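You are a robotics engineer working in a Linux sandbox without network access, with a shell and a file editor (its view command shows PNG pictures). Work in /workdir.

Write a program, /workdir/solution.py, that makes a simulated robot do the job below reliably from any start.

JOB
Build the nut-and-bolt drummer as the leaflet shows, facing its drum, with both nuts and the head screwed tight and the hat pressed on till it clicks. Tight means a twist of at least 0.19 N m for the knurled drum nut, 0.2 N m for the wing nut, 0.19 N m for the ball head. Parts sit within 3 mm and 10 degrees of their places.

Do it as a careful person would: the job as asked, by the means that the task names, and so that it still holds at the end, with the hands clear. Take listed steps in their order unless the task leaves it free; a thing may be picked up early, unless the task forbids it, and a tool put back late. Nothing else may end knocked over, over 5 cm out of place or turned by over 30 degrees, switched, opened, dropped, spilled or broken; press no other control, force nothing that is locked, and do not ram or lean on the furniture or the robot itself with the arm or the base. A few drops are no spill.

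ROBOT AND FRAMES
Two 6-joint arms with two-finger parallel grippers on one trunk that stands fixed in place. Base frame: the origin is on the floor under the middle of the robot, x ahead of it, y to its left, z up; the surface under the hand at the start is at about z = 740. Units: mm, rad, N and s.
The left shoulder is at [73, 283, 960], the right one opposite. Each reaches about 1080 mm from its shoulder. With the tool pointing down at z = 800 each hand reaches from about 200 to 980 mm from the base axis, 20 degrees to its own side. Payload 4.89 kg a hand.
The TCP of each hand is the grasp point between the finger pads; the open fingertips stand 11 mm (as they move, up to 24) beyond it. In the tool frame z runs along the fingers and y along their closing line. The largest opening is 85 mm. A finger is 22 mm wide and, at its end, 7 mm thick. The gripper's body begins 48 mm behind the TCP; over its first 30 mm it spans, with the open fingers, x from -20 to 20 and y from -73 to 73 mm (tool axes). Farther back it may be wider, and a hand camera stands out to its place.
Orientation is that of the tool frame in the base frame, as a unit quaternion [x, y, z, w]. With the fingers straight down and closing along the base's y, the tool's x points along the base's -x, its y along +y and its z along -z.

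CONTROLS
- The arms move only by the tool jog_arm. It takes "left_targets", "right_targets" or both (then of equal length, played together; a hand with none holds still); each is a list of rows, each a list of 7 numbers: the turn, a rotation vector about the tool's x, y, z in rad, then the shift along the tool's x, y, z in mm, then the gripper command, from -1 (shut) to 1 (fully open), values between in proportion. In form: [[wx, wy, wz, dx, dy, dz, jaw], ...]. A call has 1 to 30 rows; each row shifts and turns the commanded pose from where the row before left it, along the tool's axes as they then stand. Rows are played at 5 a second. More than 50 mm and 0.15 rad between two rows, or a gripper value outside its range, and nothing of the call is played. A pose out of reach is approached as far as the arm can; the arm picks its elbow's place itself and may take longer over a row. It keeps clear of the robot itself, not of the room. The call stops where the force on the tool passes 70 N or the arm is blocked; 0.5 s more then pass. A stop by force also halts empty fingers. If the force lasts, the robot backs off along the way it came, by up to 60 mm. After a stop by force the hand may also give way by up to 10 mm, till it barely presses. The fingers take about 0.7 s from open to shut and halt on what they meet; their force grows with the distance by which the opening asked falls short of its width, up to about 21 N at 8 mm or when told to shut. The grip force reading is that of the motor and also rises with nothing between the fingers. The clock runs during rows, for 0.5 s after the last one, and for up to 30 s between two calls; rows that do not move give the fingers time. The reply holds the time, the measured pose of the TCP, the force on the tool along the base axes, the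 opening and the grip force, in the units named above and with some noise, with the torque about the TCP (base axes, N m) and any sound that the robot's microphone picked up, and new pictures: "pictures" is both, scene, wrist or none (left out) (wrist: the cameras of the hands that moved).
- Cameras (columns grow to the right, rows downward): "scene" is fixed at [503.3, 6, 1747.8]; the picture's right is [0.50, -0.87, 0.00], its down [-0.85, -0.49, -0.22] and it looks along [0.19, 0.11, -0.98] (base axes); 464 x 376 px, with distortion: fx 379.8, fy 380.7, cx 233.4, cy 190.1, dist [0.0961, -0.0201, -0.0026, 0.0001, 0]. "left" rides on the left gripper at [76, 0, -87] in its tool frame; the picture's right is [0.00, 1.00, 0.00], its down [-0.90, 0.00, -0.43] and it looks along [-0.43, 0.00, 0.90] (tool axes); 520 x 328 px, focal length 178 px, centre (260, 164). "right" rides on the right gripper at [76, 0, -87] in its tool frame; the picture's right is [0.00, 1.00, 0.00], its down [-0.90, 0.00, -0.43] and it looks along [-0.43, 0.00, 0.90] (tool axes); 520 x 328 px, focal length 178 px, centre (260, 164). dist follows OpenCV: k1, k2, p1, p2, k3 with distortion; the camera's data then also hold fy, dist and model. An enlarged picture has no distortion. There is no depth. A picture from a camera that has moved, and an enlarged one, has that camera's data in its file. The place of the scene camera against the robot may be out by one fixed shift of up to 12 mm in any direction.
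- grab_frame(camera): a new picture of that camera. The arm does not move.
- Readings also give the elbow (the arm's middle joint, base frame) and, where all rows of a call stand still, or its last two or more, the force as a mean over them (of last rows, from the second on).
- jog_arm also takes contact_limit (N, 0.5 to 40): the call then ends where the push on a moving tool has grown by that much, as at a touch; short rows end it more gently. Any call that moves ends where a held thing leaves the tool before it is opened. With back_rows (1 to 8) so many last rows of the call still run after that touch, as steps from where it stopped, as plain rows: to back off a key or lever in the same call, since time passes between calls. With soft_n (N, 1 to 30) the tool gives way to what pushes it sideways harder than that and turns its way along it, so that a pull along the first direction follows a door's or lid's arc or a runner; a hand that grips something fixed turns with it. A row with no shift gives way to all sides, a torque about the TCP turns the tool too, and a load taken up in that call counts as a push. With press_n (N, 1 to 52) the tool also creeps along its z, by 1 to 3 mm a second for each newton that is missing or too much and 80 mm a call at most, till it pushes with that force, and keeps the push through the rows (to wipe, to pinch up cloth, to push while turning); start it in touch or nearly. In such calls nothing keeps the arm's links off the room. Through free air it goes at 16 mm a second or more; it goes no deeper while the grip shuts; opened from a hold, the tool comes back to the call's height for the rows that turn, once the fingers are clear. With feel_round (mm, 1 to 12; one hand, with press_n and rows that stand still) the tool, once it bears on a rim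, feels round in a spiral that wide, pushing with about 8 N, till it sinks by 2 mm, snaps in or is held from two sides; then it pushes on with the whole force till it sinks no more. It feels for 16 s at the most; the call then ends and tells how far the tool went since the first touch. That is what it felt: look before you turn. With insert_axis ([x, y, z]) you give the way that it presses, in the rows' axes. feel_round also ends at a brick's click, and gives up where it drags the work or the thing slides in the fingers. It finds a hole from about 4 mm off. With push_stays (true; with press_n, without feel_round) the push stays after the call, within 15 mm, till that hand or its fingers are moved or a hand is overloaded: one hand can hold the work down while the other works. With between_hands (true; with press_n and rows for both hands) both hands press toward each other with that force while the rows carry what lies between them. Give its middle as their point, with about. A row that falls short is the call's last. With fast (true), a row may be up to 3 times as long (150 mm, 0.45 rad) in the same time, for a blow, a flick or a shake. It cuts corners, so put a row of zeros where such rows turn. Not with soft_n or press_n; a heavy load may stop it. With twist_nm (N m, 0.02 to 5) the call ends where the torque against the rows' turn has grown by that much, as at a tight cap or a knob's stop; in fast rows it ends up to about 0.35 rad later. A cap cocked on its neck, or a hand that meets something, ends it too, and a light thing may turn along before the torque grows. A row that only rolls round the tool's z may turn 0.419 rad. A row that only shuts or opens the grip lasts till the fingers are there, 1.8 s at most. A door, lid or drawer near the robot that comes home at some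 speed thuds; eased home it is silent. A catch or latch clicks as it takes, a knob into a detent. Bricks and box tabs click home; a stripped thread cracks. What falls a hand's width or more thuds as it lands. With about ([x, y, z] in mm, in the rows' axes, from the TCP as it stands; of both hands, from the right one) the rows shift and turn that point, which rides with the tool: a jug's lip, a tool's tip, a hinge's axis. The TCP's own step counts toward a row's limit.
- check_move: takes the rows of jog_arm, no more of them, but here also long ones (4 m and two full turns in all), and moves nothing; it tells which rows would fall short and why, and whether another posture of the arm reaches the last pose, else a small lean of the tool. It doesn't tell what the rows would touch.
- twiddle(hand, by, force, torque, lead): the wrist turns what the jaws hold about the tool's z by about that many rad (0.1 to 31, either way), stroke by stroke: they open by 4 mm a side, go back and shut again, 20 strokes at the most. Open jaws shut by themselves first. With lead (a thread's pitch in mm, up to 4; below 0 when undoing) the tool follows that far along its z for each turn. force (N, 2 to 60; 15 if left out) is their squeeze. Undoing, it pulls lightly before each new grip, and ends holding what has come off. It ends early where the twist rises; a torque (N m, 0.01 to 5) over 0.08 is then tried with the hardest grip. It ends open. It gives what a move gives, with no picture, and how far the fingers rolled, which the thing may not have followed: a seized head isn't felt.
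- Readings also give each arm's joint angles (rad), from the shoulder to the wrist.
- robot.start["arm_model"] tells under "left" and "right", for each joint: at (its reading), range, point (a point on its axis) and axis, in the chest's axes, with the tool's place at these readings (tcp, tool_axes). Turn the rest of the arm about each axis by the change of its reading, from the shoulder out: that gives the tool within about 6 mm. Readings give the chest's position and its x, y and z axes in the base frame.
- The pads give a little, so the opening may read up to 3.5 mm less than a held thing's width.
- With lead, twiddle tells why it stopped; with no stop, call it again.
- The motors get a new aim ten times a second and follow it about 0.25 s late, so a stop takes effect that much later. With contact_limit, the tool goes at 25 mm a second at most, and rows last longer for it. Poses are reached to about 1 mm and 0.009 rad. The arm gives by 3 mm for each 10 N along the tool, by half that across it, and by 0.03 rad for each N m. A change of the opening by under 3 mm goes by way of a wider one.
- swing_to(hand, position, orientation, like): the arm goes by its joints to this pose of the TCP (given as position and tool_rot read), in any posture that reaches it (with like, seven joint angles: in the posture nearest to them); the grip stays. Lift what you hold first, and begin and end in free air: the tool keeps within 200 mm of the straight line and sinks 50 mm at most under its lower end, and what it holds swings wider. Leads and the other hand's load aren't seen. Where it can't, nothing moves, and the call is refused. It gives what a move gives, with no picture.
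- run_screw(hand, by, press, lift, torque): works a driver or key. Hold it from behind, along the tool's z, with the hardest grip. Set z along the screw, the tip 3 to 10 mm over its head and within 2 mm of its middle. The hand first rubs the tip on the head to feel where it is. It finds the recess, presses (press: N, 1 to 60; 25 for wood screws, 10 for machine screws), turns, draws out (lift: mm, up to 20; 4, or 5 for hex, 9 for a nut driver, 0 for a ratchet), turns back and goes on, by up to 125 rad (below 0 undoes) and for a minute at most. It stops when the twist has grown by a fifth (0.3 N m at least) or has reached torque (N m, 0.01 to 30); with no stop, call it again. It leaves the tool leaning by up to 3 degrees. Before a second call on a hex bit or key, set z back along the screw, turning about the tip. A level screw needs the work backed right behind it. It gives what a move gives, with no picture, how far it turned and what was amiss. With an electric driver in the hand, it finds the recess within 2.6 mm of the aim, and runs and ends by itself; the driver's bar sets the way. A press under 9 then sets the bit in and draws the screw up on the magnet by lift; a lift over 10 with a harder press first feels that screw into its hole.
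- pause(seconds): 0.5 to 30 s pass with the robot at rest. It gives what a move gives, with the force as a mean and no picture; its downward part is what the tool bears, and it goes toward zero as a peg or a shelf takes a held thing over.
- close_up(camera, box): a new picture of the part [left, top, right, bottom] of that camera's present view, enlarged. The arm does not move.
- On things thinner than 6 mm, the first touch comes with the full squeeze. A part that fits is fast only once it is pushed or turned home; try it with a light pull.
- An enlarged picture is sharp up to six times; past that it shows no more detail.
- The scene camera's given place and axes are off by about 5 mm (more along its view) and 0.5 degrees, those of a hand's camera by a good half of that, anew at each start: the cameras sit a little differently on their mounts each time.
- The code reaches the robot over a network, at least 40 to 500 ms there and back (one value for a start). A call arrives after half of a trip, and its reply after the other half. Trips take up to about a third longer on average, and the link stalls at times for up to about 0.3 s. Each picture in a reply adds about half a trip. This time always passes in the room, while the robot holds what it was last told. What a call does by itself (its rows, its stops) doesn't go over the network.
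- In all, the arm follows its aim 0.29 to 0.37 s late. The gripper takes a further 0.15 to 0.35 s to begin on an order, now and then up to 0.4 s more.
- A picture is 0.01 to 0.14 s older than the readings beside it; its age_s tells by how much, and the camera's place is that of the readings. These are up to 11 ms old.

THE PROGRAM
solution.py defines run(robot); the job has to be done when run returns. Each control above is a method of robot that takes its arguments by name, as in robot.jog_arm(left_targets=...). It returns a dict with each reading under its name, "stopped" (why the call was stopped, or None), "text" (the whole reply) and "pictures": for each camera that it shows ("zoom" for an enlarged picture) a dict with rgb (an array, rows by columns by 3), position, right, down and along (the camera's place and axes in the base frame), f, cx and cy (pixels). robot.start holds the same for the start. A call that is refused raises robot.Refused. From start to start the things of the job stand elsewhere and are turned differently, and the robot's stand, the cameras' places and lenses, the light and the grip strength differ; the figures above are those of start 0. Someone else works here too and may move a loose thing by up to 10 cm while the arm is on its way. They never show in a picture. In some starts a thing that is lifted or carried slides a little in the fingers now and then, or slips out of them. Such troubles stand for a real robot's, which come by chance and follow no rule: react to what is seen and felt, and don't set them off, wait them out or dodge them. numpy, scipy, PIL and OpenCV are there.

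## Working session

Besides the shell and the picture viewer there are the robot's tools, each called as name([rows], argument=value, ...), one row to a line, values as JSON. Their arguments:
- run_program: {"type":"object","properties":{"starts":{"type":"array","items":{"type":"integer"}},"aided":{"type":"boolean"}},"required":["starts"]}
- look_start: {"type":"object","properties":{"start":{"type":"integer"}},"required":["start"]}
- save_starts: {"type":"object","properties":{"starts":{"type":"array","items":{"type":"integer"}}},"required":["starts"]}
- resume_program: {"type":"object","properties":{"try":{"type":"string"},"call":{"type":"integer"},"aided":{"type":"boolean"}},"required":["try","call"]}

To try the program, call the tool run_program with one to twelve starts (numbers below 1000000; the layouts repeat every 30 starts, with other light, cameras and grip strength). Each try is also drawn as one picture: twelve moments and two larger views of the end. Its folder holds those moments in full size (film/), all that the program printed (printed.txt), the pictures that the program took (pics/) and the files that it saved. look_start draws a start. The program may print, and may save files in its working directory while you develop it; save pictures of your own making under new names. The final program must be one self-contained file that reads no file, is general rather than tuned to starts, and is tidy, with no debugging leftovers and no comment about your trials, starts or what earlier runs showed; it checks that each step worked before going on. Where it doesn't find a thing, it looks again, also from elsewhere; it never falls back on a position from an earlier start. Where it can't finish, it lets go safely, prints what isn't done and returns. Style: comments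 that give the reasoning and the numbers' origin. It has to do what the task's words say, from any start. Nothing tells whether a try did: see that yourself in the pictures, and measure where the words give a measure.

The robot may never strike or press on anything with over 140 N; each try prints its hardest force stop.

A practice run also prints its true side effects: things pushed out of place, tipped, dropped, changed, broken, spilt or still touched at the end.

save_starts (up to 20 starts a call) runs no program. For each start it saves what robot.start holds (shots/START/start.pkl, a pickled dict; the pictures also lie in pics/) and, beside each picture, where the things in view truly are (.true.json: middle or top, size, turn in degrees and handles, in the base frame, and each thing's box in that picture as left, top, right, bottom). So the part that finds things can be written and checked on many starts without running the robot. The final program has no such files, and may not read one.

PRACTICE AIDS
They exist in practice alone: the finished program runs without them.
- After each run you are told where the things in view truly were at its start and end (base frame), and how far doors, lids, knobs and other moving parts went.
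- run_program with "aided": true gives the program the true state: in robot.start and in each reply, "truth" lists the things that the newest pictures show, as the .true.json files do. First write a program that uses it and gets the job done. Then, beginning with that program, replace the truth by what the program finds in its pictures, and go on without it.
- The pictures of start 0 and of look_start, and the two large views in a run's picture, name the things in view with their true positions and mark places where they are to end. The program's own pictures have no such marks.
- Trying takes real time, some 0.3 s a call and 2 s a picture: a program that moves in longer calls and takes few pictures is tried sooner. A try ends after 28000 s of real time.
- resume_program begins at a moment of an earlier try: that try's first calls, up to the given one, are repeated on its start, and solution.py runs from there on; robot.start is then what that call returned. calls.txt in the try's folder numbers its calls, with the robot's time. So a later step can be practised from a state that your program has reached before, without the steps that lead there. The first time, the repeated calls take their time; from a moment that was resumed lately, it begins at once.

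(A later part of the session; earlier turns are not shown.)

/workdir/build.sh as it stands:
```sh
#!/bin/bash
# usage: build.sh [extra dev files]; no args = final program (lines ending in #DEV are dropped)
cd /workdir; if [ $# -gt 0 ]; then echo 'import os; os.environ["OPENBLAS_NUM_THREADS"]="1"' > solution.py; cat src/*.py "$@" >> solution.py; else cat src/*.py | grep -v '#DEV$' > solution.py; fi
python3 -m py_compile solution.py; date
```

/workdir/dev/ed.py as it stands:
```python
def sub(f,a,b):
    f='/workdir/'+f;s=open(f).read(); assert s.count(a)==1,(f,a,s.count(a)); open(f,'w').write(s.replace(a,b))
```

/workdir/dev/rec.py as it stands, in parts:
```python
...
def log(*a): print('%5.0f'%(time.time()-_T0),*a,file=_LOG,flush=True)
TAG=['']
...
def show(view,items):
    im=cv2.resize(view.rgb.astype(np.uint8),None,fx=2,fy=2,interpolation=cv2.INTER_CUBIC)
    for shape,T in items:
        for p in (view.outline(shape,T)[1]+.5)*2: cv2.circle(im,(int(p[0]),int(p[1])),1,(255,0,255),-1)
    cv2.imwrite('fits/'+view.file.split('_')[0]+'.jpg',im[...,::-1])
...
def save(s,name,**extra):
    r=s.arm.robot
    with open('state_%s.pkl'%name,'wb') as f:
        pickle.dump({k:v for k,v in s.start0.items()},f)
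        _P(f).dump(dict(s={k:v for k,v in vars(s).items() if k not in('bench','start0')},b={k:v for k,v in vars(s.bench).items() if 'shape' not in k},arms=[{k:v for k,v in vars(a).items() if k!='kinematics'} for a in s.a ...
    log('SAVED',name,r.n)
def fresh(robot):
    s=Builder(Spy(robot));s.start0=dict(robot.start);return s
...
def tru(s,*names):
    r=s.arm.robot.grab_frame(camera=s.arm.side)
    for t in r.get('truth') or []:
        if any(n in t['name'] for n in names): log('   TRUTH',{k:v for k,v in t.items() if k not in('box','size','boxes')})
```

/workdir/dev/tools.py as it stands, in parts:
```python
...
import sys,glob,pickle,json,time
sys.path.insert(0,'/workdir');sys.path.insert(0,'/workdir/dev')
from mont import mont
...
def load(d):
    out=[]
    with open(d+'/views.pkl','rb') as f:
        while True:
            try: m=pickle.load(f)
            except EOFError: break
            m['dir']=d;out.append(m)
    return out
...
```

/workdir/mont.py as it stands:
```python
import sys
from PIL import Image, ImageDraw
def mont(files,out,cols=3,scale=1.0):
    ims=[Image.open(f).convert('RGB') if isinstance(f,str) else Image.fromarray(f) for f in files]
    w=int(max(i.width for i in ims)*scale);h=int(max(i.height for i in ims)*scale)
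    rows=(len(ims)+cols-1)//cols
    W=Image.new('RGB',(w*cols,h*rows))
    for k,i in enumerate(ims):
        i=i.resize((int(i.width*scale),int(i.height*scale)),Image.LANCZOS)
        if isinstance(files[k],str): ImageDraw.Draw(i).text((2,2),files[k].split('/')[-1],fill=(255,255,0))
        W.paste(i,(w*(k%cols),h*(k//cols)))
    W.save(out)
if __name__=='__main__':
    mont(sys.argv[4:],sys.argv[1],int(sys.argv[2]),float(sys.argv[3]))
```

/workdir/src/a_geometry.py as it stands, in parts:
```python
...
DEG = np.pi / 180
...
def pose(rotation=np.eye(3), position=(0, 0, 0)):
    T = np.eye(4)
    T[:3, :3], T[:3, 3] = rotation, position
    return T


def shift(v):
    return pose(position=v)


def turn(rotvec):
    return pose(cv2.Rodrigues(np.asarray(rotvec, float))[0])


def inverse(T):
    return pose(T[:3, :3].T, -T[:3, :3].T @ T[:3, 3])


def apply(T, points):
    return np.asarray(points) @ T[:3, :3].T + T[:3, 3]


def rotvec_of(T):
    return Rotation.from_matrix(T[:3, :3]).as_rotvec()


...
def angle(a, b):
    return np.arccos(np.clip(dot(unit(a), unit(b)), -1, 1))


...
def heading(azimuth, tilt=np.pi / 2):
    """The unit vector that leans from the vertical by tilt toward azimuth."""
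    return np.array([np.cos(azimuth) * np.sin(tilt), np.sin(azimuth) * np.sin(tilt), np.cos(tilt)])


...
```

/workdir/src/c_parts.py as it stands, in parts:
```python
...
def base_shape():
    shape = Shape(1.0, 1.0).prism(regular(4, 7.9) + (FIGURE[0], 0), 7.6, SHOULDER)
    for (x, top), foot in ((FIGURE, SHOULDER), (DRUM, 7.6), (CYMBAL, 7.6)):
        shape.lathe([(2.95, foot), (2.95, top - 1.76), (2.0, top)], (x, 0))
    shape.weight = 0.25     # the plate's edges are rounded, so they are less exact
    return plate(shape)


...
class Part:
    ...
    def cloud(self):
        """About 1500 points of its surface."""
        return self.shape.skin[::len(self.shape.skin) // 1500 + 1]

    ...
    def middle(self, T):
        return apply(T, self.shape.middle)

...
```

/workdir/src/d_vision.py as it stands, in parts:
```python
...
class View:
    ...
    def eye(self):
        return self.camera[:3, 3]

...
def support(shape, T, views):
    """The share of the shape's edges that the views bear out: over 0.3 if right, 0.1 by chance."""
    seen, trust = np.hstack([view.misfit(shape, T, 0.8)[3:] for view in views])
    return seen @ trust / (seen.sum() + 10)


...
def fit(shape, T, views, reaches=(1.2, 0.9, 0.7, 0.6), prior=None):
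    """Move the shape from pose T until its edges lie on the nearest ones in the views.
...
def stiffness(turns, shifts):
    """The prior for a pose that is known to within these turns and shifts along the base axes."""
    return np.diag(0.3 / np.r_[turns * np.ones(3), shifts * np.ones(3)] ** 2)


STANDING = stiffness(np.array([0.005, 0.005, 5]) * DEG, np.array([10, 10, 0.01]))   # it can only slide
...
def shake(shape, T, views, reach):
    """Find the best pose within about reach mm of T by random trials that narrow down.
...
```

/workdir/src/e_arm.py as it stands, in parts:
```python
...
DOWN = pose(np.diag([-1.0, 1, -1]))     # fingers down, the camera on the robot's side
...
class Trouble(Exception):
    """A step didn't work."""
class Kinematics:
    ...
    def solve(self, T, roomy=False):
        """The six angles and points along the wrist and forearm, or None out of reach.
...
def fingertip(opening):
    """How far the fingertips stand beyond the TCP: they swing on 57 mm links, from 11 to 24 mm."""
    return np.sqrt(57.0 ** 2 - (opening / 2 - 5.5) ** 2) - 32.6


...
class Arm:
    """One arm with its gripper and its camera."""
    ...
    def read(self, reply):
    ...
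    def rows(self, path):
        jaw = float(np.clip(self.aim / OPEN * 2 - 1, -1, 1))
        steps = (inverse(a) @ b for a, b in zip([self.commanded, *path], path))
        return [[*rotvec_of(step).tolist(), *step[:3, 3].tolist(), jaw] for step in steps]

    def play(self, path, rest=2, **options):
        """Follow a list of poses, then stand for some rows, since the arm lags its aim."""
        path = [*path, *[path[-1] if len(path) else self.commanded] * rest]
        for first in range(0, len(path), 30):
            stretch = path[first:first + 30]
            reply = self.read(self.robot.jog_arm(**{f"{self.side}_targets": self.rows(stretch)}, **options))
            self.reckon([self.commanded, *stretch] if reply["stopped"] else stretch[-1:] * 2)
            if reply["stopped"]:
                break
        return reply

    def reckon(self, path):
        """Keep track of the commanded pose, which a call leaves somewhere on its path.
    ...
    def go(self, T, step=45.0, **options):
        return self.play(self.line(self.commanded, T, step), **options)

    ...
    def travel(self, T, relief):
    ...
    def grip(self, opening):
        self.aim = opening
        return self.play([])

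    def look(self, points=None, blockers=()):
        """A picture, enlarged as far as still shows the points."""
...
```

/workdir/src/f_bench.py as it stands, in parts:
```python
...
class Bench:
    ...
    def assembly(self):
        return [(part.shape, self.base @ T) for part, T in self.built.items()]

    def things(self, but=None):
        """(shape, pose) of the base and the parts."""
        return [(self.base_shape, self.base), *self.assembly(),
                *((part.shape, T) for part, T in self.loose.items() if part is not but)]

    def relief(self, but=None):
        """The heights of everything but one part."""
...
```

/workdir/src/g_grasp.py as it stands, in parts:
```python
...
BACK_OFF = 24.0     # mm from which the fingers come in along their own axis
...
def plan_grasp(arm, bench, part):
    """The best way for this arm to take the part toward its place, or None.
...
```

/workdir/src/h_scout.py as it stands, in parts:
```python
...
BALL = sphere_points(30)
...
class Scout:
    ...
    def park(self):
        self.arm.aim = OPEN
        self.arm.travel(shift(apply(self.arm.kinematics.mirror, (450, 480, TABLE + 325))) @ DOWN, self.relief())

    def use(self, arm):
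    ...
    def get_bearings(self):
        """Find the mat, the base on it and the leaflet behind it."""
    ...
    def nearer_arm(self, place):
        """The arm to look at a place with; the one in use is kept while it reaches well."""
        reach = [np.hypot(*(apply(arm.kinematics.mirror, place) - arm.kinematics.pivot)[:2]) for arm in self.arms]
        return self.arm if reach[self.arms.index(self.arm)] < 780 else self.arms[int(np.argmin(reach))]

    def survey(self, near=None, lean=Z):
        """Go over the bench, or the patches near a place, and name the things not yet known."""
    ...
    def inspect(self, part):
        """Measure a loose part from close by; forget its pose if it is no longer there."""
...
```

```bash
cd /workdir && d=$(ls -d runs/* | tail -1); echo $d; cut -c1-260 $d/log.txt | sed "s/'//g; s/name: //; s/TRUTH//"; sed 's/q \[.*, \(.*\)\] /q6 \1 /' $d/calls.log | cut -c1-230
```

```text
runs/013_start7
   23     {knurled drum nut, centre: [545.0, 68.0, 810.0], yaw: 47.0, tilt: 0, foot_top_z: [803.0, 817.0]}
   23     {drummer base, centre: [545.0, 80.0, 804.0], yaw: -90.0, tilt: 0, foot_top_z: [751.0, 857.0]}
   46     {knurled drum nut, centre: [545.0, 68.0, 809.0], yaw: 83.0, tilt: 0, foot_top_z: [802.0, 816.0]}
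   46     {drummer base, centre: [545.0, 80.0, 804.0], yaw: -90.0, tilt: 0, foot_top_z: [751.0, 857.0]}
   68     {knurled drum nut, centre: [545.0, 69.0, 808.0], yaw: 119.0, tilt: 0, foot_top_z: [801.0, 815.0]}
   68     {drummer base, centre: [545.0, 81.0, 804.0], yaw: -90.0, tilt: 0, foot_top_z: [751.0, 857.0]}
   86     {knurled drum nut, centre: [545.0, 69.0, 807.0], yaw: 155.0, tilt: 0, foot_top_z: [800.0, 814.0]}
   86     {drummer base, centre: [545.0, 81.0, 804.0], yaw: -90.0, tilt: 0, foot_top_z: [751.0, 857.0]}
  110     {knurled drum nut, centre: [545.0, 69.0, 806.0], yaw: -169.0, tilt: 0, foot_top_z: [799.0, 813.0]}
  110     {drummer base, centre: [545.0, 81.0, 804.0], yaw: -90.0, tilt: 0, foot_top_z: [751.0, 857.0]}
  136     {knurled drum nut, centre: [545.0, 69.0, 806.0], yaw: -133.0, tilt: 0, foot_top_z: [799.0, 813.0]}
  136     {drummer base, centre: [545.0, 81.0, 804.0], yaw: -90.0, tilt: 0, foot_top_z: [751.0, 857.0]}
  143 SAVED near 271
  172     {knurled drum nut, centre: [545.0, 69.0, 805.0], yaw: 11.0, tilt: 1, foot_top_z: [798.0, 812.0]}
  172     {drummer base, centre: [545.0, 81.0, 804.0], yaw: -91.0, tilt: 1, foot_top_z: [751.0, 858.0]}
  184     {knurled drum nut, centre: [545.0, 69.0, 805.0], yaw: 6.0, tilt: 0, foot_top_z: [798.0, 812.0]}
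  184     {drummer base, centre: [545.0, 81.0, 804.0], yaw: -91.0, tilt: 0, foot_top_z: [751.0, 857.0]}
  200     {knurled drum nut, centre: [544.0, 69.0, 805.0], yaw: 0.0, tilt: 1, foot_top_z: [798.0, 812.0]}
  200     {drummer base, centre: [545.0, 81.0, 804.0], yaw: -91.0, tilt: 1, foot_top_z: [751.0, 858.0]}
  210     {knurled drum nut, centre: [545.0, 69.0, 805.0], yaw: -6.0, tilt: 0, foot_top_z: [798.0, 812.0]}
  210     {drummer base, centre: [545.0, 81.0, 804.0], yaw: -91.0, tilt: 0, foot_top_z: [751.0, 857.0]}
  222     {knurled drum nut, centre: [545.0, 69.0, 805.0], yaw: -11.0, tilt: 1, foot_top_z: [798.0, 812.0]}
  222     {drummer base, centre: [545.0, 81.0, 804.0], yaw: -91.0, tilt: 0, foot_top_z: [751.0, 858.0]}
  238     {knurled drum nut, centre: [545.0, 69.0, 805.0], yaw: -16.0, tilt: 0, foot_top_z: [798.0, 812.0]}
  238     {drummer base, centre: [545.0, 81.0, 804.0], yaw: -92.0, tilt: 0, foot_top_z: [751.0, 857.0]}
  250     {knurled drum nut, centre: [544.0, 68.0, 805.0], yaw: -20.0, tilt: 1, foot_top_z: [798.0, 812.0]}
  250     {drummer base, centre: [545.0, 80.0, 804.0], yaw: -92.0, tilt: 1, foot_top_z: [751.0, 858.0]}
  261     {knurled drum nut, centre: [544.0, 68.0, 805.0], yaw: -22.0, tilt: 0, foot_top_z: [798.0, 812.0]}
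  261     {drummer base, centre: [545.0, 80.0, 804.0], yaw: -92.0, tilt: 0, foot_top_z: [751.0, 857.0]}
  273     {knurled drum nut, centre: [544.0, 68.0, 805.0], yaw: -23.0, tilt: 0, foot_top_z: [798.0, 812.0]}
  273     {drummer base, centre: [545.0, 80.0, 804.0], yaw: -92.0, tilt: 0, foot_top_z: [751.0, 858.0]}
234 t 294.0 jog_arm l 2  p [544.0, 67.8, 829.4] o 33.9 0.1 F [-0.2, 0.2, 0.0] M [-0.02, 0.0, 0.0] q6 0.417 
235 t 296.1 jog_arm l 10  p [544.7, 68.8, 830.4] o 33.9 0.0 F [-0.8, -0.2, 0.2] M [-0.03, -0.03, -0.04] q6 3.065 
236 t 297.4 jog_arm l 3  p [544.7, 68.8, 829.4] o 33.9 0.0 F [0.0, 0.1, 0.4] M [-0.01, 0.02, 0.03] q6 3.061 
237 t 298.9 jog_arm l 2  p [544.5, 67.5, 829.7] o 23.9 17.0 F [-2.3, -2.1, 0.6] M [-0.09, 0.05, -0.06] q6 3.06 
238 t 302.7 jog_arm l 16 {'twist_nm': 0.1} p [544.0, 68.3, 828.6] o 23.5 17.0 F [-2.5, -4.5, 0.8] M [-0.08, 0.1, -0.02] q6 -2.541 
240 t 304.9 jog_arm l 2  p [544.0, 68.4, 828.6] o 34.1 0.0 F [1.1, -0.3, -0.2] M [0.03, 0.01, 0.01] q6 -2.541 
241 t 308.8 jog_arm l 16  p [544.3, 69.3, 829.1] o 34.1 0.0 F [0.3, -0.5, 0.8] M [0.02, 0.01, 0.03] q6 3.061 
242 t 310.1 jog_arm l 3  p [544.2, 69.3, 829.1] o 34.1 0.0 F [0.5, 0.1, 0.2] M [-0.01, -0.03, 0.01] q6 3.06 
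243 t 311.8 jog_arm l 2  p [543.9, 68.3, 828.3] o 24.1 17.0 F [-2.6, -2.8, -0.4] M [-0.19, 0.11, 0.0] q6 3.061 
244 t 315.6 jog_arm l 16 {'twist_nm': 0.1} p [543.8, 68.7, 827.5] o 23.6 17.0 F [1.8, -2.4, 0.3] M [-0.09, 0.03, -0.01] q6 -2.546 
246 t 317.2 jog_arm l 2  p [543.9, 68.6, 828.6] o 34.1 0.1 F [0.1, -0.5, -0.2] M [-0.02, -0.02, -0.02] q6 -2.539 
247 t 321.1 jog_arm l 16  p [544.6, 68.8, 828.0] o 34.1 0.1 F [-0.5, 0.1, -0.1] M [0.03, 0.02, -0.01] q6 3.06 
248 t 322.4 jog_arm l 3  p [544.7, 68.9, 826.9] o 34.1 0.1 F [-0.6, 0.0, -0.4] M [0.0, 0.0, 0.01] q6 3.06 
249 t 324.1 jog_arm l 2  p [544.4, 68.5, 827.0] o 24.1 17.3 F [-1.9, -3.2, -0.1] M [-0.05, -0.01, 0.05] q6 3.06 
250 t 327.9 jog_arm l 16 {'twist_nm': 0.1} p [544.2, 68.8, 826.6] o 23.2 16.5 F [-1.0, -0.3, -0.2] M [-0.09, -0.03, -0.02] q6 -2.538 
252 t 329.5 jog_arm l 2  p [544.2, 68.8, 826.6] o 34.1 0.1 F [-0.6, 0.3, 0.5] M [-0.01, 0.01, -0.04] q6 -2.538 
253 t 333.4 jog_arm l 16  p [544.2, 68.7, 827.4] o 34.1 0.0 F [-0.1, 0.2, 0.4] M [0.0, -0.01, 0.04] q6 3.06 
254 t 334.7 jog_arm l 3  p [543.8, 68.8, 826.4] o 34.1 0.1 F [-0.5, 0.2, 0.1] M [-0.01, 0.0, 0.0] q6 3.06 
255 t 336.1 jog_arm l 2  p [544.6, 68.2, 826.3] o 24.2 17.0 F [-0.2, 0.3, -0.9] M [-0.06, -0.01, 0.03] q6 3.06 
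256 t 340.0 jog_arm l 16 {'twist_nm': 0.1} p [544.4, 68.7, 825.6] o 23.8 16.6 F [1.3, 1.7, -0.1] M [-0.01, 0.01, 0.07] q6 -2.541 
258 t 341.6 jog_arm l 2  p [544.4, 68.7, 825.6] o 34.3 0.1 F [0.1, -0.2, -0.5] M [-0.03, -0.03, 0.0] q6 -2.541 
259 t 345.5 jog_arm l 16  p [544.8, 69.3, 826.1] o 34.3 0.0 F [1.0, 0.4, 0.4] M [0.04, -0.01, 0.02] q6 3.056 
260 t 346.8 jog_arm l 3  p [544.7, 69.3, 826.1] o 34.3 0.1 F [-0.1, 0.3, 0.0] M [-0.03, 0.05, -0.03] q6 3.056 
261 t 348.2 jog_arm l 2  p [544.3, 68.4, 825.9] o 23.9 16.7 F [-1.6, -2.0, 0.4] M [-0.1, 0.13, -0.04] q6 3.058 
262 t 353.0 jog_arm l 16 {'twist_nm': 0.1} p [544.0, 68.8, 825.0] o 23.6 17.0 F [-0.3, -0.2, -2.8] M [-0.02, 0.0, 0.02] q6 -2.539 
264 t 355.4 jog_arm l 2  p [544.0, 68.8, 825.9] o 33.9 0.1 F [0.7, -0.4, 1.9] M [-0.02, -0.03, 0.03] q6 -2.539 
265 t 359.3 jog_arm l 16  p [544.8, 69.0, 825.4] o 33.9 0.0 F [0.1, -0.2, -0.4] M [-0.01, 0.02, 0.0] q6 3.058 
266 t 360.6 jog_arm l 3  p [544.7, 69.0, 824.3] o 33.9 0.2 F [0.0, -0.6, 0.0] M [-0.03, 0.01, -0.06] q6 3.058 
267 t 362.1 jog_arm l 2  p [544.5, 68.6, 824.4] o 24.0 17.1 F [-1.1, 0.0, 0.6] M [0.0, 0.02, 0.04] q6 3.058 
268 t 365.9 jog_arm l 16 {'twist_nm': 0.1} p [544.3, 68.9, 823.8] o 23.7 16.7 F [-1.9, -2.0, 0.1] M [-0.09, 0.04, 0.04] q6 -2.545 
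270 t 367.3 jog_arm l 2  p [544.9, 69.6, 824.7] o 34.1 0.0 F [-0.5, 0.5, -0.6] M [0.02, 0.01, -0.01] q6 -2.546 
271 t 371.2 jog_arm l 16  p [544.4, 68.9, 824.0] o 34.1 0.1 F [0.7, -1.3, -0.8] M [0.02, 0.0, 0.01] q6 3.06 
272 t 372.7 jog_arm l 2  p [544.3, 68.7, 824.0] o 23.9 34.7 F [-0.6, -0.8, 0.6] M [-0.01, 0.02, 0.01] q6 3.06 
273 t 373.8 jog_arm l 2  p [544.3, 68.7, 824.0] o 23.9 34.5 F [-0.3, -1.3, -0.5] M [-0.05, -0.01, 0.04] q6 3.06 
274 t 379.7 jog_arm l 30 {'twist_nm': 0.08} p [544.3, 68.5, 823.7] o 23.9 34.7 F [0.8, -0.1, -1.0] M [0.06, 0.15, 0.0] q6 -0.665 stopped in row 27 (left hand): the torque grew by the amount asked; the commanded pose is now the mea
276 t 381.5 jog_arm l 5  p [544.6, 68.6, 823.5] o 23.9 34.4 F [2.0, -0.6, 0.2] M [-0.08, 0.08, 0.05] q6 -0.709 
277 t 383.2 jog_arm l 5  p [544.6, 68.5, 823.5] o 23.9 35.0 F [0.4, 0.1, 0.2] M [-0.11, 0.18, 0.07] q6 -0.756 
279 t 385.8 jog_arm l 5  p [544.4, 68.5, 823.6] o 23.9 34.6 F [0.8, -0.4, -3.0] M [-0.13, 0.1, 0.1] q6 -0.81 
280 t 387.5 jog_arm l 5  p [543.7, 68.8, 823.7] o 23.9 35.2 F [1.3, -2.8, 0.3] M [-0.06, 0.03, 0.02] q6 -0.86 
282 t 389.3 jog_arm l 5  p [543.9, 68.9, 823.6] o 23.9 35.1 F [-1.5, -3.1, -0.2] M [-0.17, 0.22, 0.08] q6 -0.908 
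283 t 391.0 jog_arm l 5  p [544.2, 69.0, 823.5] o 23.9 35.1 F [-1.7, -2.8, -0.6] M [-0.14, 0.24, 0.08] q6 -0.96 
285 t 392.7 jog_arm l 5  p [544.2, 69.0, 823.5] o 23.9 35.2 F [0.9, -0.4, -0.3] M [-0.11, 0.12, 0.13] q6 -1.011 
286 t 394.4 jog_arm l 5  p [544.1, 68.9, 823.6] o 23.9 35.2 F [0.1, -0.2, 0.6] M [-0.1, 0.17, 0.13] q6 -1.054 
288 t 396.3 jog_arm l 5  p [544.1, 68.9, 823.6] o 23.9 34.4 F [1.2, -0.9, -0.2] M [-0.02, 0.09, 0.12] q6 -1.103 
289 t 398.9 jog_arm l 5  p [544.0, 68.9, 823.6] o 23.9 34.4 F [0.8, -0.1, 0.0] M [-0.05, 0.14, 0.14] q6 -1.159 
291 t 400.6 jog_arm l 5  p [544.0, 68.8, 823.6] o 24.5 34.3 F [2.3, -1.5, 1.5] M [-0.01, 0.13, 0.1] q6 -1.204 
292 t 402.3 jog_arm l 5  p [543.6, 68.5, 823.7] o 24.5 35.0 F [1.9, 2.3, 1.2] M [-0.03, 0.06, 0.15] q6 -1.25 
294 t 404.1 jog_arm l 5  p [543.8, 68.6, 823.5] o 24.5 35.0 F [1.9, 0.1, -0.8] M [-0.08, 0.15, 0.23] q6 -1.3 
295 t 405.8 jog_arm l 5  p [543.8, 68.7, 823.4] o 24.8 34.6 F [1.9, 0.1, -0.7] M [-0.03, 0.17, 0.19] q6 -1.356 
297 t 407.5 jog_arm l 5  p [543.9, 68.8, 823.3] o 24.8 34.7 F [1.1, 0.9, 0.3] M [0.01, 0.15, 0.21] q6 -1.403 
298 t 409.2 jog_arm l 5  p [543.7, 69.0, 823.3] o 24.8 34.7 F [1.2, 0.7, 0.1] M [0.02, 0.17, 0.18] q6 -1.454 
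```

```bash
cd /workdir && cat > src/i_build.py <<'E'


# ----------------------------------------------------------------------------
# Building.
# ----------------------------------------------------------------------------

TOUCH = 4.0         # N that count as a touch: well over the force noise of 0.6 N
PITCH = 1.0         # mm a turn: the posts are M6
ROLL = 2.8          # rad that the wrist rolls either way from the middle of its range of 3.05


class Mishap(Exception):
    """A part isn't where it should be by now, and has to be looked for again."""


class Builder(Scout):

    def __init__(self, robot):
        super().__init__(robot)
        self.hold = None        # the tool's pose in the frame of the part in hand

    def prepare(self, part):
        """Find the part, bring the handier arm to it and plan the grasp."""
        bench, near = self.bench, self.arm.pose[:3, 3]
        for lean in (Z, Z, heading(230 * DEG, 22 * DEG), heading(130 * DEG, 22 * DEG), None):
            if part in bench.loose:
                near = part.middle(bench.loose[part])
                plans = [(plan.cost + 0.5 * (arm is not self.arm), arm.side, arm)
                         for arm in self.arms if (plan := plan_grasp(arm, bench, part))]
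                self.use(min(plans)[2] if plans else self.nearer_arm(near))
                if self.inspect(part):
                    break
            if lean is None:
                raise Trouble(f"the {part.name} is nowhere to be seen")
            self.survey(near, lean)
            near = None
        plan = plan_grasp(self.arm, bench, part)
        if plan is None:
            raise Trouble(f"no hand can get hold of the {part.name}")
        log('plan', self.arm.side, round(plan.cost, 2), plan.width, plan.opening, 'final', plan.final, 'lean', angle((bench.loose[part] @ plan.hold)[:3, 2], -Z) // DEG, angle((plan.goal @ plan.hold)[:3, 2], -Z) // DEG, 'tip', apply(plan.hold, Z * fingertip(plan.width)), 'goal', plan.goal[:3, 3]) #DEV
        return plan

    def look_at(self, part, T, margin=8):
        return [self.arm.look(part.middle(T) + (part.shape.radius + margin) * BALL, self.bench.things(but=part))]

    def check_grip(self, plan):
        # The pads give, so that the opening reads up to 3.5 mm less than the width.
        if not -4.5 < self.arm.opening - plan.width < 3:
            raise Mishap(f"the fingers are {self.arm.opening:.0f} mm apart, not {plan.width:.0f}")

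    def pick(self, part, plan):
        arm, bench = self.arm, self.bench
        arm.aim = plan.opening
        T = bench.loose[part]
        arm.travel(T @ plan.hold @ shift(-BACK_OFF * Z), bench.relief())
        views = self.look_at(part, T)
        seen = fit(part.shape, T, views, prior=(T, stiffness(1 * DEG, 0.4)))
        log('last look', views[0].file, round(support(part.shape, seen, views), 2), part.middle(seen) - part.middle(T)) #DEV
        if support(part.shape, seen, views) < 0.2:
            raise Mishap("it no longer lies where it was measured")
        T = shift(part.middle(seen) - part.middle(T)) @ T
        arm.go(T @ plan.hold, 4, contact_limit=TOUCH)
        if np.linalg.norm((arm.pose - T @ plan.hold)[:3, 3]) > 3:
            raise Mishap("the fingers met something on their way in")
        arm.grip(max(0, plan.width - 10))
        # The pads centre the part between them; the other ways it stays where it lay.
        self.hold = plan.hold @ shift(apply(inverse(T @ plan.hold), arm.pose[:3, 3]) * (1, 0, 1))
        self.check_grip(plan)
        arm.go(shift(20 * Z) @ arm.commanded, 7, rest=0)
        self.check_grip(plan)
        arm.load = apply(inverse(self.hold), part.cloud)
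        del bench.loose[part]

    def carry(self, plan, T):
        try:
            self.arm.travel(T @ self.hold, self.bench.relief())
        finally:
            self.check_grip(plan)

    def see_held(self, part):
        """Measure how the part sits in the fingers, and return its pose."""
        arm = self.arm
        T = arm.pose @ inverse(self.hold)
        views = self.look_at(part, T)
        axes = np.kron(np.eye(2), arm.pose[:3, :3])
        prior = (T, axes @ stiffness(np.array([0.3, 1.5, 1]) * DEG, np.array([1, 0.3, 0.5])) @ axes.T)
        options = [fit(part.shape, start, views, prior=prior) for start in (T, shake(part.shape, T, views, 3))]
        scores = [support(part.shape, option, views) for option in options]
        seen = options[np.argmax(scores + np.array([0.03, 0]))]
        log('held', views[0].file, np.round(scores, 2), 'tool shift', (part.middle(seen) - part.middle(T)) @ arm.pose[:3, :3], 'turn', rotvec_of(seen @ inverse(T)) @ arm.pose[:3, :3] / DEG) #DEV
        show(views[0], [(part.shape, seen)]) #DEV
        self.hold = inverse(seen) @ arm.pose
        return seen

    def see_base(self, blockers=()):
        arm, bench = self.arm, self.bench
        views = [arm.look(apply(bench.base, 1.1 * bench.base_shape.corners), [*bench.assembly(), *blockers])]
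        T = fit(bench.base_shape, bench.base, views, (2, 1.5, 1, 1), (bench.base, STANDING))
        log('base', views[0].file, round(support(bench.base_shape, T, views), 2), (T - bench.base)[:3, 3], rotvec_of(T @ inverse(bench.base)) / DEG) #DEV
        bench.base = self.base_seen_by[arm] = T

    def height_over(self, seat):
        return (inverse(self.bench.base @ seat) @ self.arm.pose @ inverse(self.hold))[2, 3]

    def thread(self, part, plan, seat, end):
        """Bring the part down its post till it is end mm over its seat."""
        arm, bench = self.arm, self.bench

        def at(height, aside=np.zeros(3)):
            return shift(aside) @ bench.base @ seat @ shift(height * Z) @ self.hold

        self.carry(plan, bench.base @ seat @ shift(Z * (part.reach + 12)))
        self.see_base([(part.shape, self.see_held(part))])
        arm.go(at(part.reach + 3), 5, contact_limit=TOUCH)
        for tries in range(10):
            self.check_grip(plan)
            T = self.see_held(part)
            self.see_base([(part.shape, T)])
            log('miss', apply(inverse(bench.base @ seat) @ T, Z * part.mouth), rotvec_of(inverse(bench.base @ seat) @ T) / DEG) #DEV
            aside = 0.4 * np.sqrt(max(0, tries - 1)) * heading(2.4 * tries)
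            height = self.height_over(seat)
            arm.go(at(height, aside), 2, rest=0)
            while True:
                arm.go(at(end, aside), 3.5, rest=1, contact_limit=1.5 * TOUCH)
                before, height = height, self.height_over(seat)
                log('lowered to', round(height, 1), 'of', end, arm.force) #DEV
                if height < end + 1.5:
                    return
                if height > before - 1:
                    break
            arm.go(at(height + 2.5), 3)
        raise Trouble(f"the {part.name} won't go down its post")

    def release(self, opening):
        arm = self.arm
        arm.grip(opening)
        arm.load = None
        arm.go(arm.commanded @ shift(-BACK_OFF * Z), 8)

    def screw(self, part, seat, height):
        """Run the part, which is held on its post's tip, down the thread and tighten it."""
        arm, bench = self.arm, self.bench
        frame, width, length, _ = part.pinches[0]
        hold = frame @ shift(Z * (max(2.5 - frame[2, 3], -length / 2 - 8) + fingertip(width))) @ DOWN
        clear = 2 * np.hypot(*part.cloud[:, :2].T).max() + 8

        def nut(turned):
            return bench.base @ seat @ shift(Z * max(0, height - PITCH * turned / (2 * np.pi))) @ turn(-Z * turned)

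        turned = ROLL - arm.roll(arm.pose)
        arm.play([nut(a) @ self.hold for a in np.linspace(0, turned, int(turned / 0.13) + 2)], 0, twist_nm=0.12)
        snug = False
        for _ in range(22):
            arm.grip(clear)
            back = (arm.roll(nut(turned) @ hold) + ROLL) % (2 * np.pi)
            hold = hold @ turn(-Z * (back // np.pi * np.pi if part.fold else back))
            arm.spin(arm.roll(nut(turned) @ hold) - arm.roll(arm.commanded), 0.41)
            self.see_base([(part.shape, nut(turned))])
            arm.go(nut(turned) @ hold, rest=0)
            arm.grip(0 if snug else width - 5)
            tru(self, part.name, 'base') #DEV
            start = arm.roll(arm.pose)
            left = height * 2 * np.pi / PITCH - turned - (ROLL - start)
            stopped = arm.spin(ROLL - start, 0.05 if snug else 0.41 if left > 2 else 0.2, rest=0,
                               twist_nm=1.5 * part.twist if snug else 0.11)["stopped"]
            turned += arm.roll(arm.pose) - start
            log('stroke', round(turned / 2 / np.pi, 2), stopped, arm.torque) #DEV
            if snug and stopped:
                self.experiment(part, clear) #DEV
                self.release(clear)
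                return seat @ turn(-Z * turned)
            snug = bool(stopped)
        raise Trouble(f"the {part.name} doesn't get tight")

    def press(self, part):
        for force in (10, 20, 30, 40, 50):
            reply = self.arm.play([], 6, press_n=force)
            log('press', force, self.arm.pose[:3, 3], {k: v for k, v in reply.items() if 'left' not in k and 'right' not in k and k != 'text'}) #DEV
            tru(self, part.name, 'base') #DEV
            if "click" in reply["text"]:
                return

    def mount(self, part, plan):
        arm, bench = self.arm, self.bench
        seat = inverse(bench.base) @ plan.goal
        end, seat[2, 3] = seat[2, 3] - part.seat, part.seat
        if part.twist:
            seat = seat @ turn(Z * (arm.roll(plan.goal @ plan.hold) + 1.2))
            self.thread(part, plan, seat, part.reach - 1.5)
            seat = self.screw(part, seat, part.reach - 1.2)
        elif part.snaps:
            self.thread(part, plan, seat, part.reach - 1.5)
            self.press(part)
            self.release(plan.opening)
        else:
            self.thread(part, plan, seat, end)
            self.release(plan.opening)
        T = bench.base @ seat
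        views = self.look_at(part, T)
        seen = fit(part.shape, shake(part.shape, T, views, 2), views, prior=(T, stiffness(1.5 * DEG, np.array([.3, .3, 2]))))
        log('seated', views[0].file, round(support(part.shape, seen, views), 2), (inverse(T) @ seen)[:3, 3], rotvec_of(inverse(T) @ seen) / DEG) #DEV
        show(views[0], [(part.shape, seen)]) #DEV
        tru(self, part.name, 'base') #DEV
        bench.built[part] = seat

    def set_down(self, part, plan):
        self.carry(plan, shift(20 * Z) @ plan.goal)
        self.see_held(part)
        self.arm.go(shift(12 * Z) @ plan.goal @ self.hold, 5, rest=0)
        self.arm.go(shift(-Z) @ plan.goal @ self.hold, 3, contact_limit=TOUCH)
        self.release(plan.opening)
        self.bench.loose[part] = plan.goal

    def install(self, part):
        for _ in range(10):
            plan = self.prepare(part)
            try:
                self.pick(part, plan)
                if plan.final:
                    return self.mount(part, plan)
                self.set_down(part, plan)
            except Mishap as mishap:
                print(f"{part.name}: {mishap}; looking for it again")
                log('MISHAP', part.name, mishap) #DEV
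                self.release(plan.opening)
        raise Trouble(f"the {part.name} got away too often")
E
python3 - <<'E'
import sys;sys.path.insert(0,'/workdir/dev')
from ed import sub
sub('src/e_arm.py','''        return self.play([])
''','''        return self.play([], 1)

    def roll(self, T):
        """How far the wrist is rolled about the tool's z from the middle of its range, at an upright pose."""
        wrist = apply(self.kinematics.mirror, T[:3, 3]) - self.kinematics.pivot
        pan = np.arctan2(wrist[1], wrist[0]) + np.arcsin(self.kinematics.offset / np.hypot(*wrist[:2]))
        return (self.kinematics.mirror[1, 1] * pan - np.arctan2(T[1, 0], T[0, 0])) % (2 * np.pi) - np.pi

    def spin(self, by, step, **options):
        """Roll about the tool's z, by step rad a row at most."""
        return self.play([self.commanded @ turn(Z * a) for a in np.linspace(0, by, int(abs(by) / step) + 2)[1:]],
                         **options)
''')
sub('src/e_arm.py','''        for first in range(0, len(path), 30):
            stretch = path[first:first + 30]
            reply = self.read(self.robot.jog_arm(**{f"{self.side}_targets": self.rows(stretch)}, **options))
            self.reckon([self.commanded, *stretch] if reply["stopped"] else stretch[-1:] * 2)
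            if reply["stopped"]:
                break
        return reply
''','''        rows = self.rows(path)
        for first in range(0, len(rows), 30):
            reply = self.read(self.robot.jog_arm(**{f"{self.side}_targets": rows[first:first + 30]}, **options))
            if reply["stopped"]:
                break
        self.reckon([self.commanded, *path] if reply["stopped"] else path[-1:] * 2)
        if "is now the measured" in reply["text"]:
            self.commanded = self.pose
        return reply
''')
E
grep -o "the commanded pose is now.*" runs/013_start7/calls.log | head -1; grep -ho "[^|]*commanded[^|]*" runs/*/calls.log | sed 's/.*\] *//; s/[0-9.]\+/N/g' | sort | uniq -c
cat > dev/x2.py <<'E'
def _exp(s,part,clear):
    a=s.arm;tru(s,part.name,'base')
    for tq in (.2,.3,.35,.4,.5):
        a.grip(clear)
        if a.roll(a.pose)>1: a.spin(-np.pi,.41)
        a.grip(0);r0=a.roll(a.pose);r=a.spin(.85,.03,rest=0,twist_nm=tq);log('EXP',tq,round(a.roll(a.pose)-r0,2),bool(r['stopped']),a.torque);tru(s,part.name,'base')
        if not r['stopped']: break
Builder.experiment=_exp
def run(robot):
    s=fresh(robot)
    try:
        s.get_bearings();s.survey()
        for k,p in enumerate(s.parts):
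            save(s,str(k));TAG[0]=p.name;s.install(p)
        s.park()
    except Exception: log(traceback.format_exc());print('FAILED')
    save(s,'end')
E
./build.sh dev/rec.py dev/x2.py; cd dev; cat > t.py <<'E'
from tools import *
class R: start=pickle.load(open(f'/workdir/shots/1/start.pkl','rb'))
for side in('left','right'):
    a=Arm(R,side)
    for r in (-2,0,1):
        T=shift((600,50,850))@DOWN@turn(Z*r);print(side,r,a.roll(T),a.kinematics.solve(T)[0][5])
E
python3 t.py; (for i in 1 2 3 4 5 6; do sleep 200; top -bn1 | head -12; done > /tmp/top.log 2>&1 &)
```

```text
the commanded pose is now the measured one
      1 stopped in row N (left hand): the force on the tool changed by as much as was asked; the commanded pose now lies on the row's line, as far along as the tool got
      1 stopped in row N (left hand): the torque grew by the amount asked; the commanded pose is now the measured one
      2 stopped in row N (right hand): the force on the tool changed by as much as was asked; the commanded pose now lies on the row's line, as far along as the tool got
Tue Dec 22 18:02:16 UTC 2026
left -2 -2.3946411929598947 2.3946411929598947
left 0 -0.39464119295989475 0.3946411929598948
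left 1 0.6053588070401053 -0.6053588070401051
right -2 -1.4724097194476573 -1.4724097194476573
right 0 0.5275902805523427 0.5275902805523428
right 1 1.5275902805523423 1.5275902805523427
```

run_program(starts=[1,7,10,12], aided=true)

```text
start 1: the program ran to its end; ended at 1274 s after 803 calls; force stops 0; side effects: none; picture: runs/014_start1/film.png
truly, at the start (base frame, mm): copper drum middle [534.0, 101.0, 758.0], turned 36.0 degrees; drum skin middle [620.0, -155.0, 764.0], turned -90.0 degrees; cymbal tube middle [700.0, -70.0, 786.0], turned -90.0 degrees; cymbal middle [705.0, -155.0, 765.0], turned -90.0 degrees; long stool nut middle [662.0, 360.0, 765.0], turned 131.0 degrees; leg piece middle [740.0, -1.0, 759.0], turned -60.0 degrees; body spring middle [582.0, 184.0, 770.0], turned -31.0 degrees; arm piece middle [793.0, 284.0, 756.0], turned 69.0 degrees; knurled drum nut middle [532.0, 167.0, 747.0], turned -106.0 degrees; wing nut middle [760.0, 211.0, 760.0], turned 179.0 degrees; ball head middle [781.0, 140.0, 767.0], turned -132.0 degrees; hat middle [806.0, 83.0, 758.0], turned 45.0 degrees; red t-shirt middle [687.0, 547.0, 779.0], its own corners (two of the hem, then the upper outer ends) [[713.0, 486.0, 745.0], [666.0, 537.0, 745.0], [699.0, 654.0, 745.0], [728.0, 571.0, 745.0]], the middle of its top edge [706.0, 562.0, 823.0], 17% lying open; folded blue t-shirt middle [670.0, -378.0, 771.0], turned -89.0 degrees; folded blue t-shirt middle [678.0, -373.0, 750.0], turned -91.0 degrees; drummer base middle [645.0, 80.0, 804.0], turned -90.0 degrees
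truly, at the end (base frame, mm): copper drum middle [648.0, 68.0, 777.0], turned 79.0 degrees; drum skin middle [648.0, 68.0, 796.0], turned -137.0 degrees; cymbal tube middle [648.0, 20.0, 794.0], turned -92.0 degrees; cymbal middle [648.0, 20.0, 828.0], turned -98.0 degrees; long stool nut middle [649.0, 135.0, 773.0], turned 151.0 degrees; leg piece middle [649.0, 120.0, 780.0], turned -91.0 degrees; body spring middle [648.0, 135.0, 818.0], turned -35.0 degrees; arm piece middle [648.0, 113.0, 827.0], turned -92.0 degrees; knurled drum nut middle [648.0, 68.0, 805.0], turned 93.0 degrees; wing nut middle [648.0, 20.0, 840.0], turned -157.0 degrees; ball head middle [649.0, 135.0, 865.0], turned 24.0 degrees; hat middle [649.0, 135.0, 882.0], turned 30.0 degrees; red t-shirt middle [687.0, 547.0, 779.0], its own corners (two of the hem, then the upper outer ends) [[713.0, 486.0, 745.0], [666.0, 537.0, 745.0], [699.0, 654.0, 745.0], [728.0, 571.0, 745.0]], the middle of its top edge [706.0, 562.0, 823.0], 17% lying open; folded blue t-shirt middle [670.0, -378.0, 771.0], turned -89.0 degrees; white basket middle [675.0, 565.0, 770.0], turned -90.0 degrees; folded blue t-shirt middle [678.0, -373.0, 750.0], turned -91.0 degrees
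arm piece: the fingers are 11 mm apart, not 21; looking for it again

start 7: the program ran to its end; ended at 814 s after 638 calls; force stops 0; side effects: dr legs is still touched; picture: runs/014_start7/film.png
truly, at the start (base frame, mm): copper drum middle [690.0, -75.0, 769.0], turned 101.0 degrees; drum skin middle [520.0, -155.0, 764.0], turned -90.0 degrees; cymbal tube middle [600.0, -70.0, 786.0], turned -90.0 degrees; cymbal middle [605.0, -155.0, 765.0], turned -90.0 degrees; long stool nut middle [492.0, 312.0, 765.0], turned -36.0 degrees; leg piece middle [442.0, 149.0, 751.0], turned 87.0 degrees; body spring middle [696.0, 178.0, 770.0], turned -168.0 degrees; arm piece middle [579.0, 253.0, 757.0], turned 75.0 degrees; knurled drum nut middle [698.0, -195.0, 758.0], turned 2.0 degrees; wing nut middle [625.0, 10.0, 760.0], turned -112.0 degrees; ball head middle [683.0, 350.0, 767.0], turned 174.0 degrees; hat middle [663.0, -144.0, 758.0], turned 78.0 degrees; drummer base middle [545.0, 80.0, 804.0], turned -90.0 degrees; green work mat middle [590.0, 80.0, 767.0], turned -90.0 degrees; folded blue t-shirt middle [570.0, -378.0, 771.0], turned -89.0 degrees; folded blue t-shirt middle [578.0, -373.0, 750.0], turned -91.0 degrees
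truly, at the end (base frame, mm): copper drum middle [549.0, 73.0, 777.0], turned 59.0 degrees; drum skin middle [548.0, 73.0, 797.0], turned -140.0 degrees; cymbal tube middle [549.0, 25.0, 794.0], turned -146.0 degrees; cymbal middle [549.0, 25.0, 828.0], turned -93.0 degrees; long stool nut middle [548.0, 140.0, 773.0], turned -29.0 degrees; leg piece middle [548.0, 125.0, 823.0], turned -90.0 degrees; body spring middle [696.0, 178.0, 770.0], turned -168.0 degrees; arm piece middle [579.0, 253.0, 757.0], turned 75.0 degrees; knurled drum nut middle [549.0, 73.0, 805.0], turned 24.0 degrees; wing nut middle [549.0, 25.0, 840.0], turned -91.0 degrees; ball head middle [683.0, 350.0, 767.0], turned 174.0 degrees; hat middle [663.0, -144.0, 758.0], turned 78.0 degrees; drummer base middle [549.0, 85.0, 804.0], turned -89.0 degrees; green work mat middle [590.0, 80.0, 767.0], turned -90.0 degrees; drummer leaflet middle [858.0, 110.0, 873.0], turned -92.0 degrees; folded blue t-shirt middle [570.0, -378.0, 771.0], turned -89.0 degrees
long stool nut: it no longer lies where it was measured; looking for it again
long stool nut: the fingers met something on their way in; looking for it again
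FAILED

start 10: the program ran to its end; ended at 1201 s after 831 calls; force stops 0; side effects: none; picture: runs/014_start10/film.png
truly, at the start (base frame, mm): copper drum middle [629.0, -16.0, 758.0], turned -120.0 degrees; drum skin middle [720.0, -155.0, 764.0], turned -90.0 degrees; cymbal tube middle [800.0, -70.0, 786.0], turned -90.0 degrees; cymbal middle [805.0, -155.0, 765.0], turned -90.0 degrees; long stool nut middle [865.0, 374.0, 765.0], turned -119.0 degrees; leg piece middle [643.0, 113.0, 753.0], turned 180.0 degrees; body spring middle [821.0, 176.0, 770.0], turned 178.0 degrees; arm piece middle [802.0, 278.0, 757.0], turned -8.0 degrees; knurled drum nut middle [669.0, -124.0, 758.0], turned -28.0 degrees; wing nut middle [909.0, -6.0, 760.0], turned 36.0 degrees; ball head middle [910.0, 55.0, 767.0], turned -24.0 degrees; hat middle [720.0, -47.0, 758.0], turned -175.0 degrees; drummer base middle [745.0, 80.0, 804.0], turned -90.0 degrees; green work mat middle [790.0, 80.0, 767.0], turned -90.0 degrees; red t-shirt middle [787.0, 547.0, 779.0], its own corners (two of the hem, then the upper outer ends) [[813.0, 486.0, 745.0], [766.0, 537.0, 745.0], [799.0, 654.0, 745.0], [828.0, 571.0, 745.0]], the middle of its top edge [806.0, 562.0, 823.0], 17% lying open; white basket middle [775.0, 565.0, 770.0], turned -90.0 degrees
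truly, at the end (base frame, mm): copper drum middle [746.0, 70.0, 777.0], turned -73.0 degrees; drum skin middle [745.0, 69.0, 796.0], turned -140.0 degrees; cymbal tube middle [745.0, 22.0, 794.0], turned -32.0 degrees; cymbal middle [744.0, 21.0, 828.0], turned -97.0 degrees; long stool nut middle [747.0, 136.0, 773.0], turned -91.0 degrees; leg piece middle [746.0, 121.0, 780.0], turned -91.0 degrees; body spring middle [747.0, 137.0, 818.0], turned 179.0 degrees; arm piece middle [746.0, 114.0, 827.0], turned -91.0 degrees; knurled drum nut middle [745.0, 69.0, 805.0], turned 42.0 degrees; wing nut middle [745.0, 21.0, 840.0], turned 1.0 degrees; ball head middle [747.0, 136.0, 865.0], turned -150.0 degrees; hat middle [747.0, 136.0, 882.0], turned 149.0 degrees; red t-shirt middle [787.0, 547.0, 779.0], its own corners (two of the hem, then the upper outer ends) [[813.0, 486.0, 745.0], [766.0, 537.0, 745.0], [799.0, 654.0, 745.0], [828.0, 571.0, 745.0]], the middle of its top edge [806.0, 562.0, 823.0], 17% lying open; folded blue t-shirt middle [770.0, -378.0, 771.0], turned -89.0 degrees
wing nut: it no longer lies where it was measured; looking for it again

start 12: the program ran to its end; ended at 834 s after 635 calls; force stops 0; side effects: dr legs is still touched; picture: runs/014_start12/film.png
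truly, at the start (base frame, mm): copper drum middle [746.0, 95.0, 769.0], turned 15.0 degrees; drum skin middle [620.0, -155.0, 764.0], turned -90.0 degrees; cymbal tube middle [700.0, -70.0, 786.0], turned -90.0 degrees; cymbal middle [705.0, -155.0, 765.0], turned -90.0 degrees; long stool nut middle [521.0, -26.0, 754.0], turned -113.0 degrees; leg piece middle [545.0, 278.0, 748.0], turned -98.0 degrees; body spring middle [627.0, 213.0, 770.0], turned 16.0 degrees; arm piece middle [773.0, 200.0, 757.0], turned 3.0 degrees; knurled drum nut middle [539.0, 178.0, 747.0], turned -93.0 degrees; wing nut middle [550.0, -105.0, 749.0], turned -167.0 degrees; ball head middle [785.0, 364.0, 767.0], turned -105.0 degrees; hat middle [771.0, 260.0, 758.0], turned 87.0 degrees; folded blue t-shirt middle [670.0, -378.0, 771.0], turned -89.0 degrees; folded blue t-shirt middle [678.0, -373.0, 750.0], turned -91.0 degrees; red t-shirt middle [687.0, 547.0, 779.0], its own corners (two of the hem, then the upper outer ends) [[713.0, 486.0, 745.0], [666.0, 537.0, 745.0], [699.0, 654.0, 745.0], [728.0, 571.0, 745.0]], the middle of its top edge [706.0, 562.0, 823.0], 17% lying open; white basket middle [675.0, 565.0, 770.0], turned -90.0 degrees
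truly, at the end (base frame, mm): copper drum middle [643.0, 72.0, 777.0], turned 57.0 degrees; drum skin middle [643.0, 72.0, 797.0], turned -139.0 degrees; cymbal tube middle [641.0, 24.0, 794.0], turned -52.0 degrees; cymbal middle [641.0, 24.0, 828.0], turned -90.0 degrees; long stool nut middle [647.0, 139.0, 774.0], turned -92.0 degrees; leg piece middle [646.0, 122.0, 831.0], turned -92.0 degrees; body spring middle [627.0, 214.0, 770.0], turned 16.0 degrees; arm piece middle [773.0, 201.0, 757.0], turned 3.0 degrees; knurled drum nut middle [643.0, 72.0, 805.0], turned -80.0 degrees; wing nut middle [641.0, 23.0, 840.0], turned -131.0 degrees; ball head middle [785.0, 364.0, 767.0], turned -105.0 degrees; hat middle [771.0, 260.0, 758.0], turned 87.0 degrees; drummer base middle [644.0, 84.0, 804.0], turned -93.0 degrees; green work mat middle [690.0, 81.0, 767.0], turned -90.0 degrees; drummer leaflet middle [957.0, 107.0, 873.0], turned -90.0 degrees; red t-shirt middle [687.0, 547.0, 779.0], its own corners (two of the hem, then the upper outer ends) [[713.0, 486.0, 745.0], [666.0, 537.0, 745.0], [699.0, 654.0, 745.0], [728.0, 571.0, 745.0]], the middle of its top edge [706.0, 562.0, 823.0], 17% lying open
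FAILED
```

```bash
cd /workdir; grep -A5 PID /tmp/top.log | head -30; cat > lg.sh <<'E'
#!/bin/bash
# lg.sh rundir [grep -v pattern]
grep -v -E "named|places${2:+|$2}" /workdir/runs/$1/log.txt | sed "s/'//g; s/name: //; s/TRUTH//; s/_zoom.png//; s/np.float64//g; s/\.0\b//g; s/  */ /g; s/stopped in row.*measured one/STOP/; s/centre: //; s/foot_top_z: //" | cut -c1-${W:-200}
E
chmod +x lg.sh; for s in 1 7 10 12; do echo == $s; ./lg.sh 014_start$s | tail -4; done
```

```text
  PID USER      PR  NI    VIRT    RES    SHR S  %CPU  %MEM     TIME+ COMMAND
 3085 agent     20   0  566032 259832  53076 R  98.9   6.4   0:16.14 python3.13
    1 root      10 -10   70940  17588  10188 S   0.0   0.4   0:23.24 process_a+
    2 root      20   0       0      0      0 S   0.0   0.0   0:00.00 kthreadd
    3 root      20   0       0      0      0 S   0.0   0.0   0:00.00 pool_work+
    4 root       0 -20       0      0      0 I   0.0   0.0   0:00.00 kworker/R+
--
  PID USER      PR  NI    VIRT    RES    SHR S  %CPU  %MEM     TIME+ COMMAND
 3085 agent     20   0  687756 382508  53716 R 100.0   9.4   1:04.27 python3.13
 3093 agent     20   0  513224 208108  53716 R  97.3   5.1   0:57.67 python3.13
    1 root      10 -10   70892  17564  10188 S   0.0   0.4   0:24.08 process_a+
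    2 root      20   0       0      0      0 S   0.0   0.0   0:00.00 kthreadd
    3 root      20   0       0      0      0 S   0.0   0.0   0:00.00 pool_work+
--
  PID USER      PR  NI    VIRT    RES    SHR S  %CPU  %MEM     TIME+ COMMAND
    1 root      10 -10   70340  17060  10188 S   5.0   0.4   0:25.07 process_a+
    2 root      20   0       0      0      0 S   0.0   0.0   0:00.00 kthreadd
    3 root      20   0       0      0      0 S   0.0   0.0   0:00.00 pool_work+
    4 root       0 -20       0      0      0 I   0.0   0.0   0:00.00 kworker/R+
    5 root       0 -20       0      0      0 I   0.0   0.0   0:00.00 kworker/R+
--
  PID USER      PR  NI    VIRT    RES    SHR S  %CPU  %MEM     TIME+ COMMAND
    1 root      10 -10   70836  17496  10188 S   0.0   0.4   0:25.85 process_a+
    2 root      20   0       0      0      0 S   0.0   0.0   0:00.00 kthreadd
    3 root      20   0       0      0      0 S   0.0   0.0   0:00.00 pool_work+
    4 root       0 -20       0      0      0 I   0.0   0.0   0:00.00 kworker/R+
    5 root       0 -20       0      0      0 I   0.0   0.0   0:00.00 kworker/R+
--
  PID USER      PR  NI    VIRT    RES    SHR S  %CPU  %MEM     TIME+ COMMAND
 3069 agent     20   0  555960 252904  55708 S  14.9   6.2   1:26.87 python3.13
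== 1
 2123 seated 858 0.65 [0.17 0.24 1.38] [-0.45 -1.06 0.03]
 2124 {hat, [649, 135, 882], yaw: 30, tilt: 0, [874, 889]}
 2124 {drummer base, [648, 80, 804], yaw: -90, tilt: 0, [751, 857]}
 2127 SAVED end 803
== 7
 raise Trouble(f"the {part.name} wont go down its post")
<run_path>.Trouble: the leg piece wont go down its post

 1452 SAVED end 638
== 10
 1971 seated 884 0.65 [-0.05 0.23 1.08] [ 0.55 -0.94 -0.03]
 1972 {hat, [747, 136, 882], yaw: 149, tilt: 0, [874, 889]}
 1972 {drummer base, [746, 81, 804], yaw: -91, tilt: 0, [751, 857]}
 1977 SAVED end 831
== 12
 raise Trouble(f"the {part.name} wont go down its post")
<run_path>.Trouble: the leg piece wont go down its post

 1452 SAVED end 635
```

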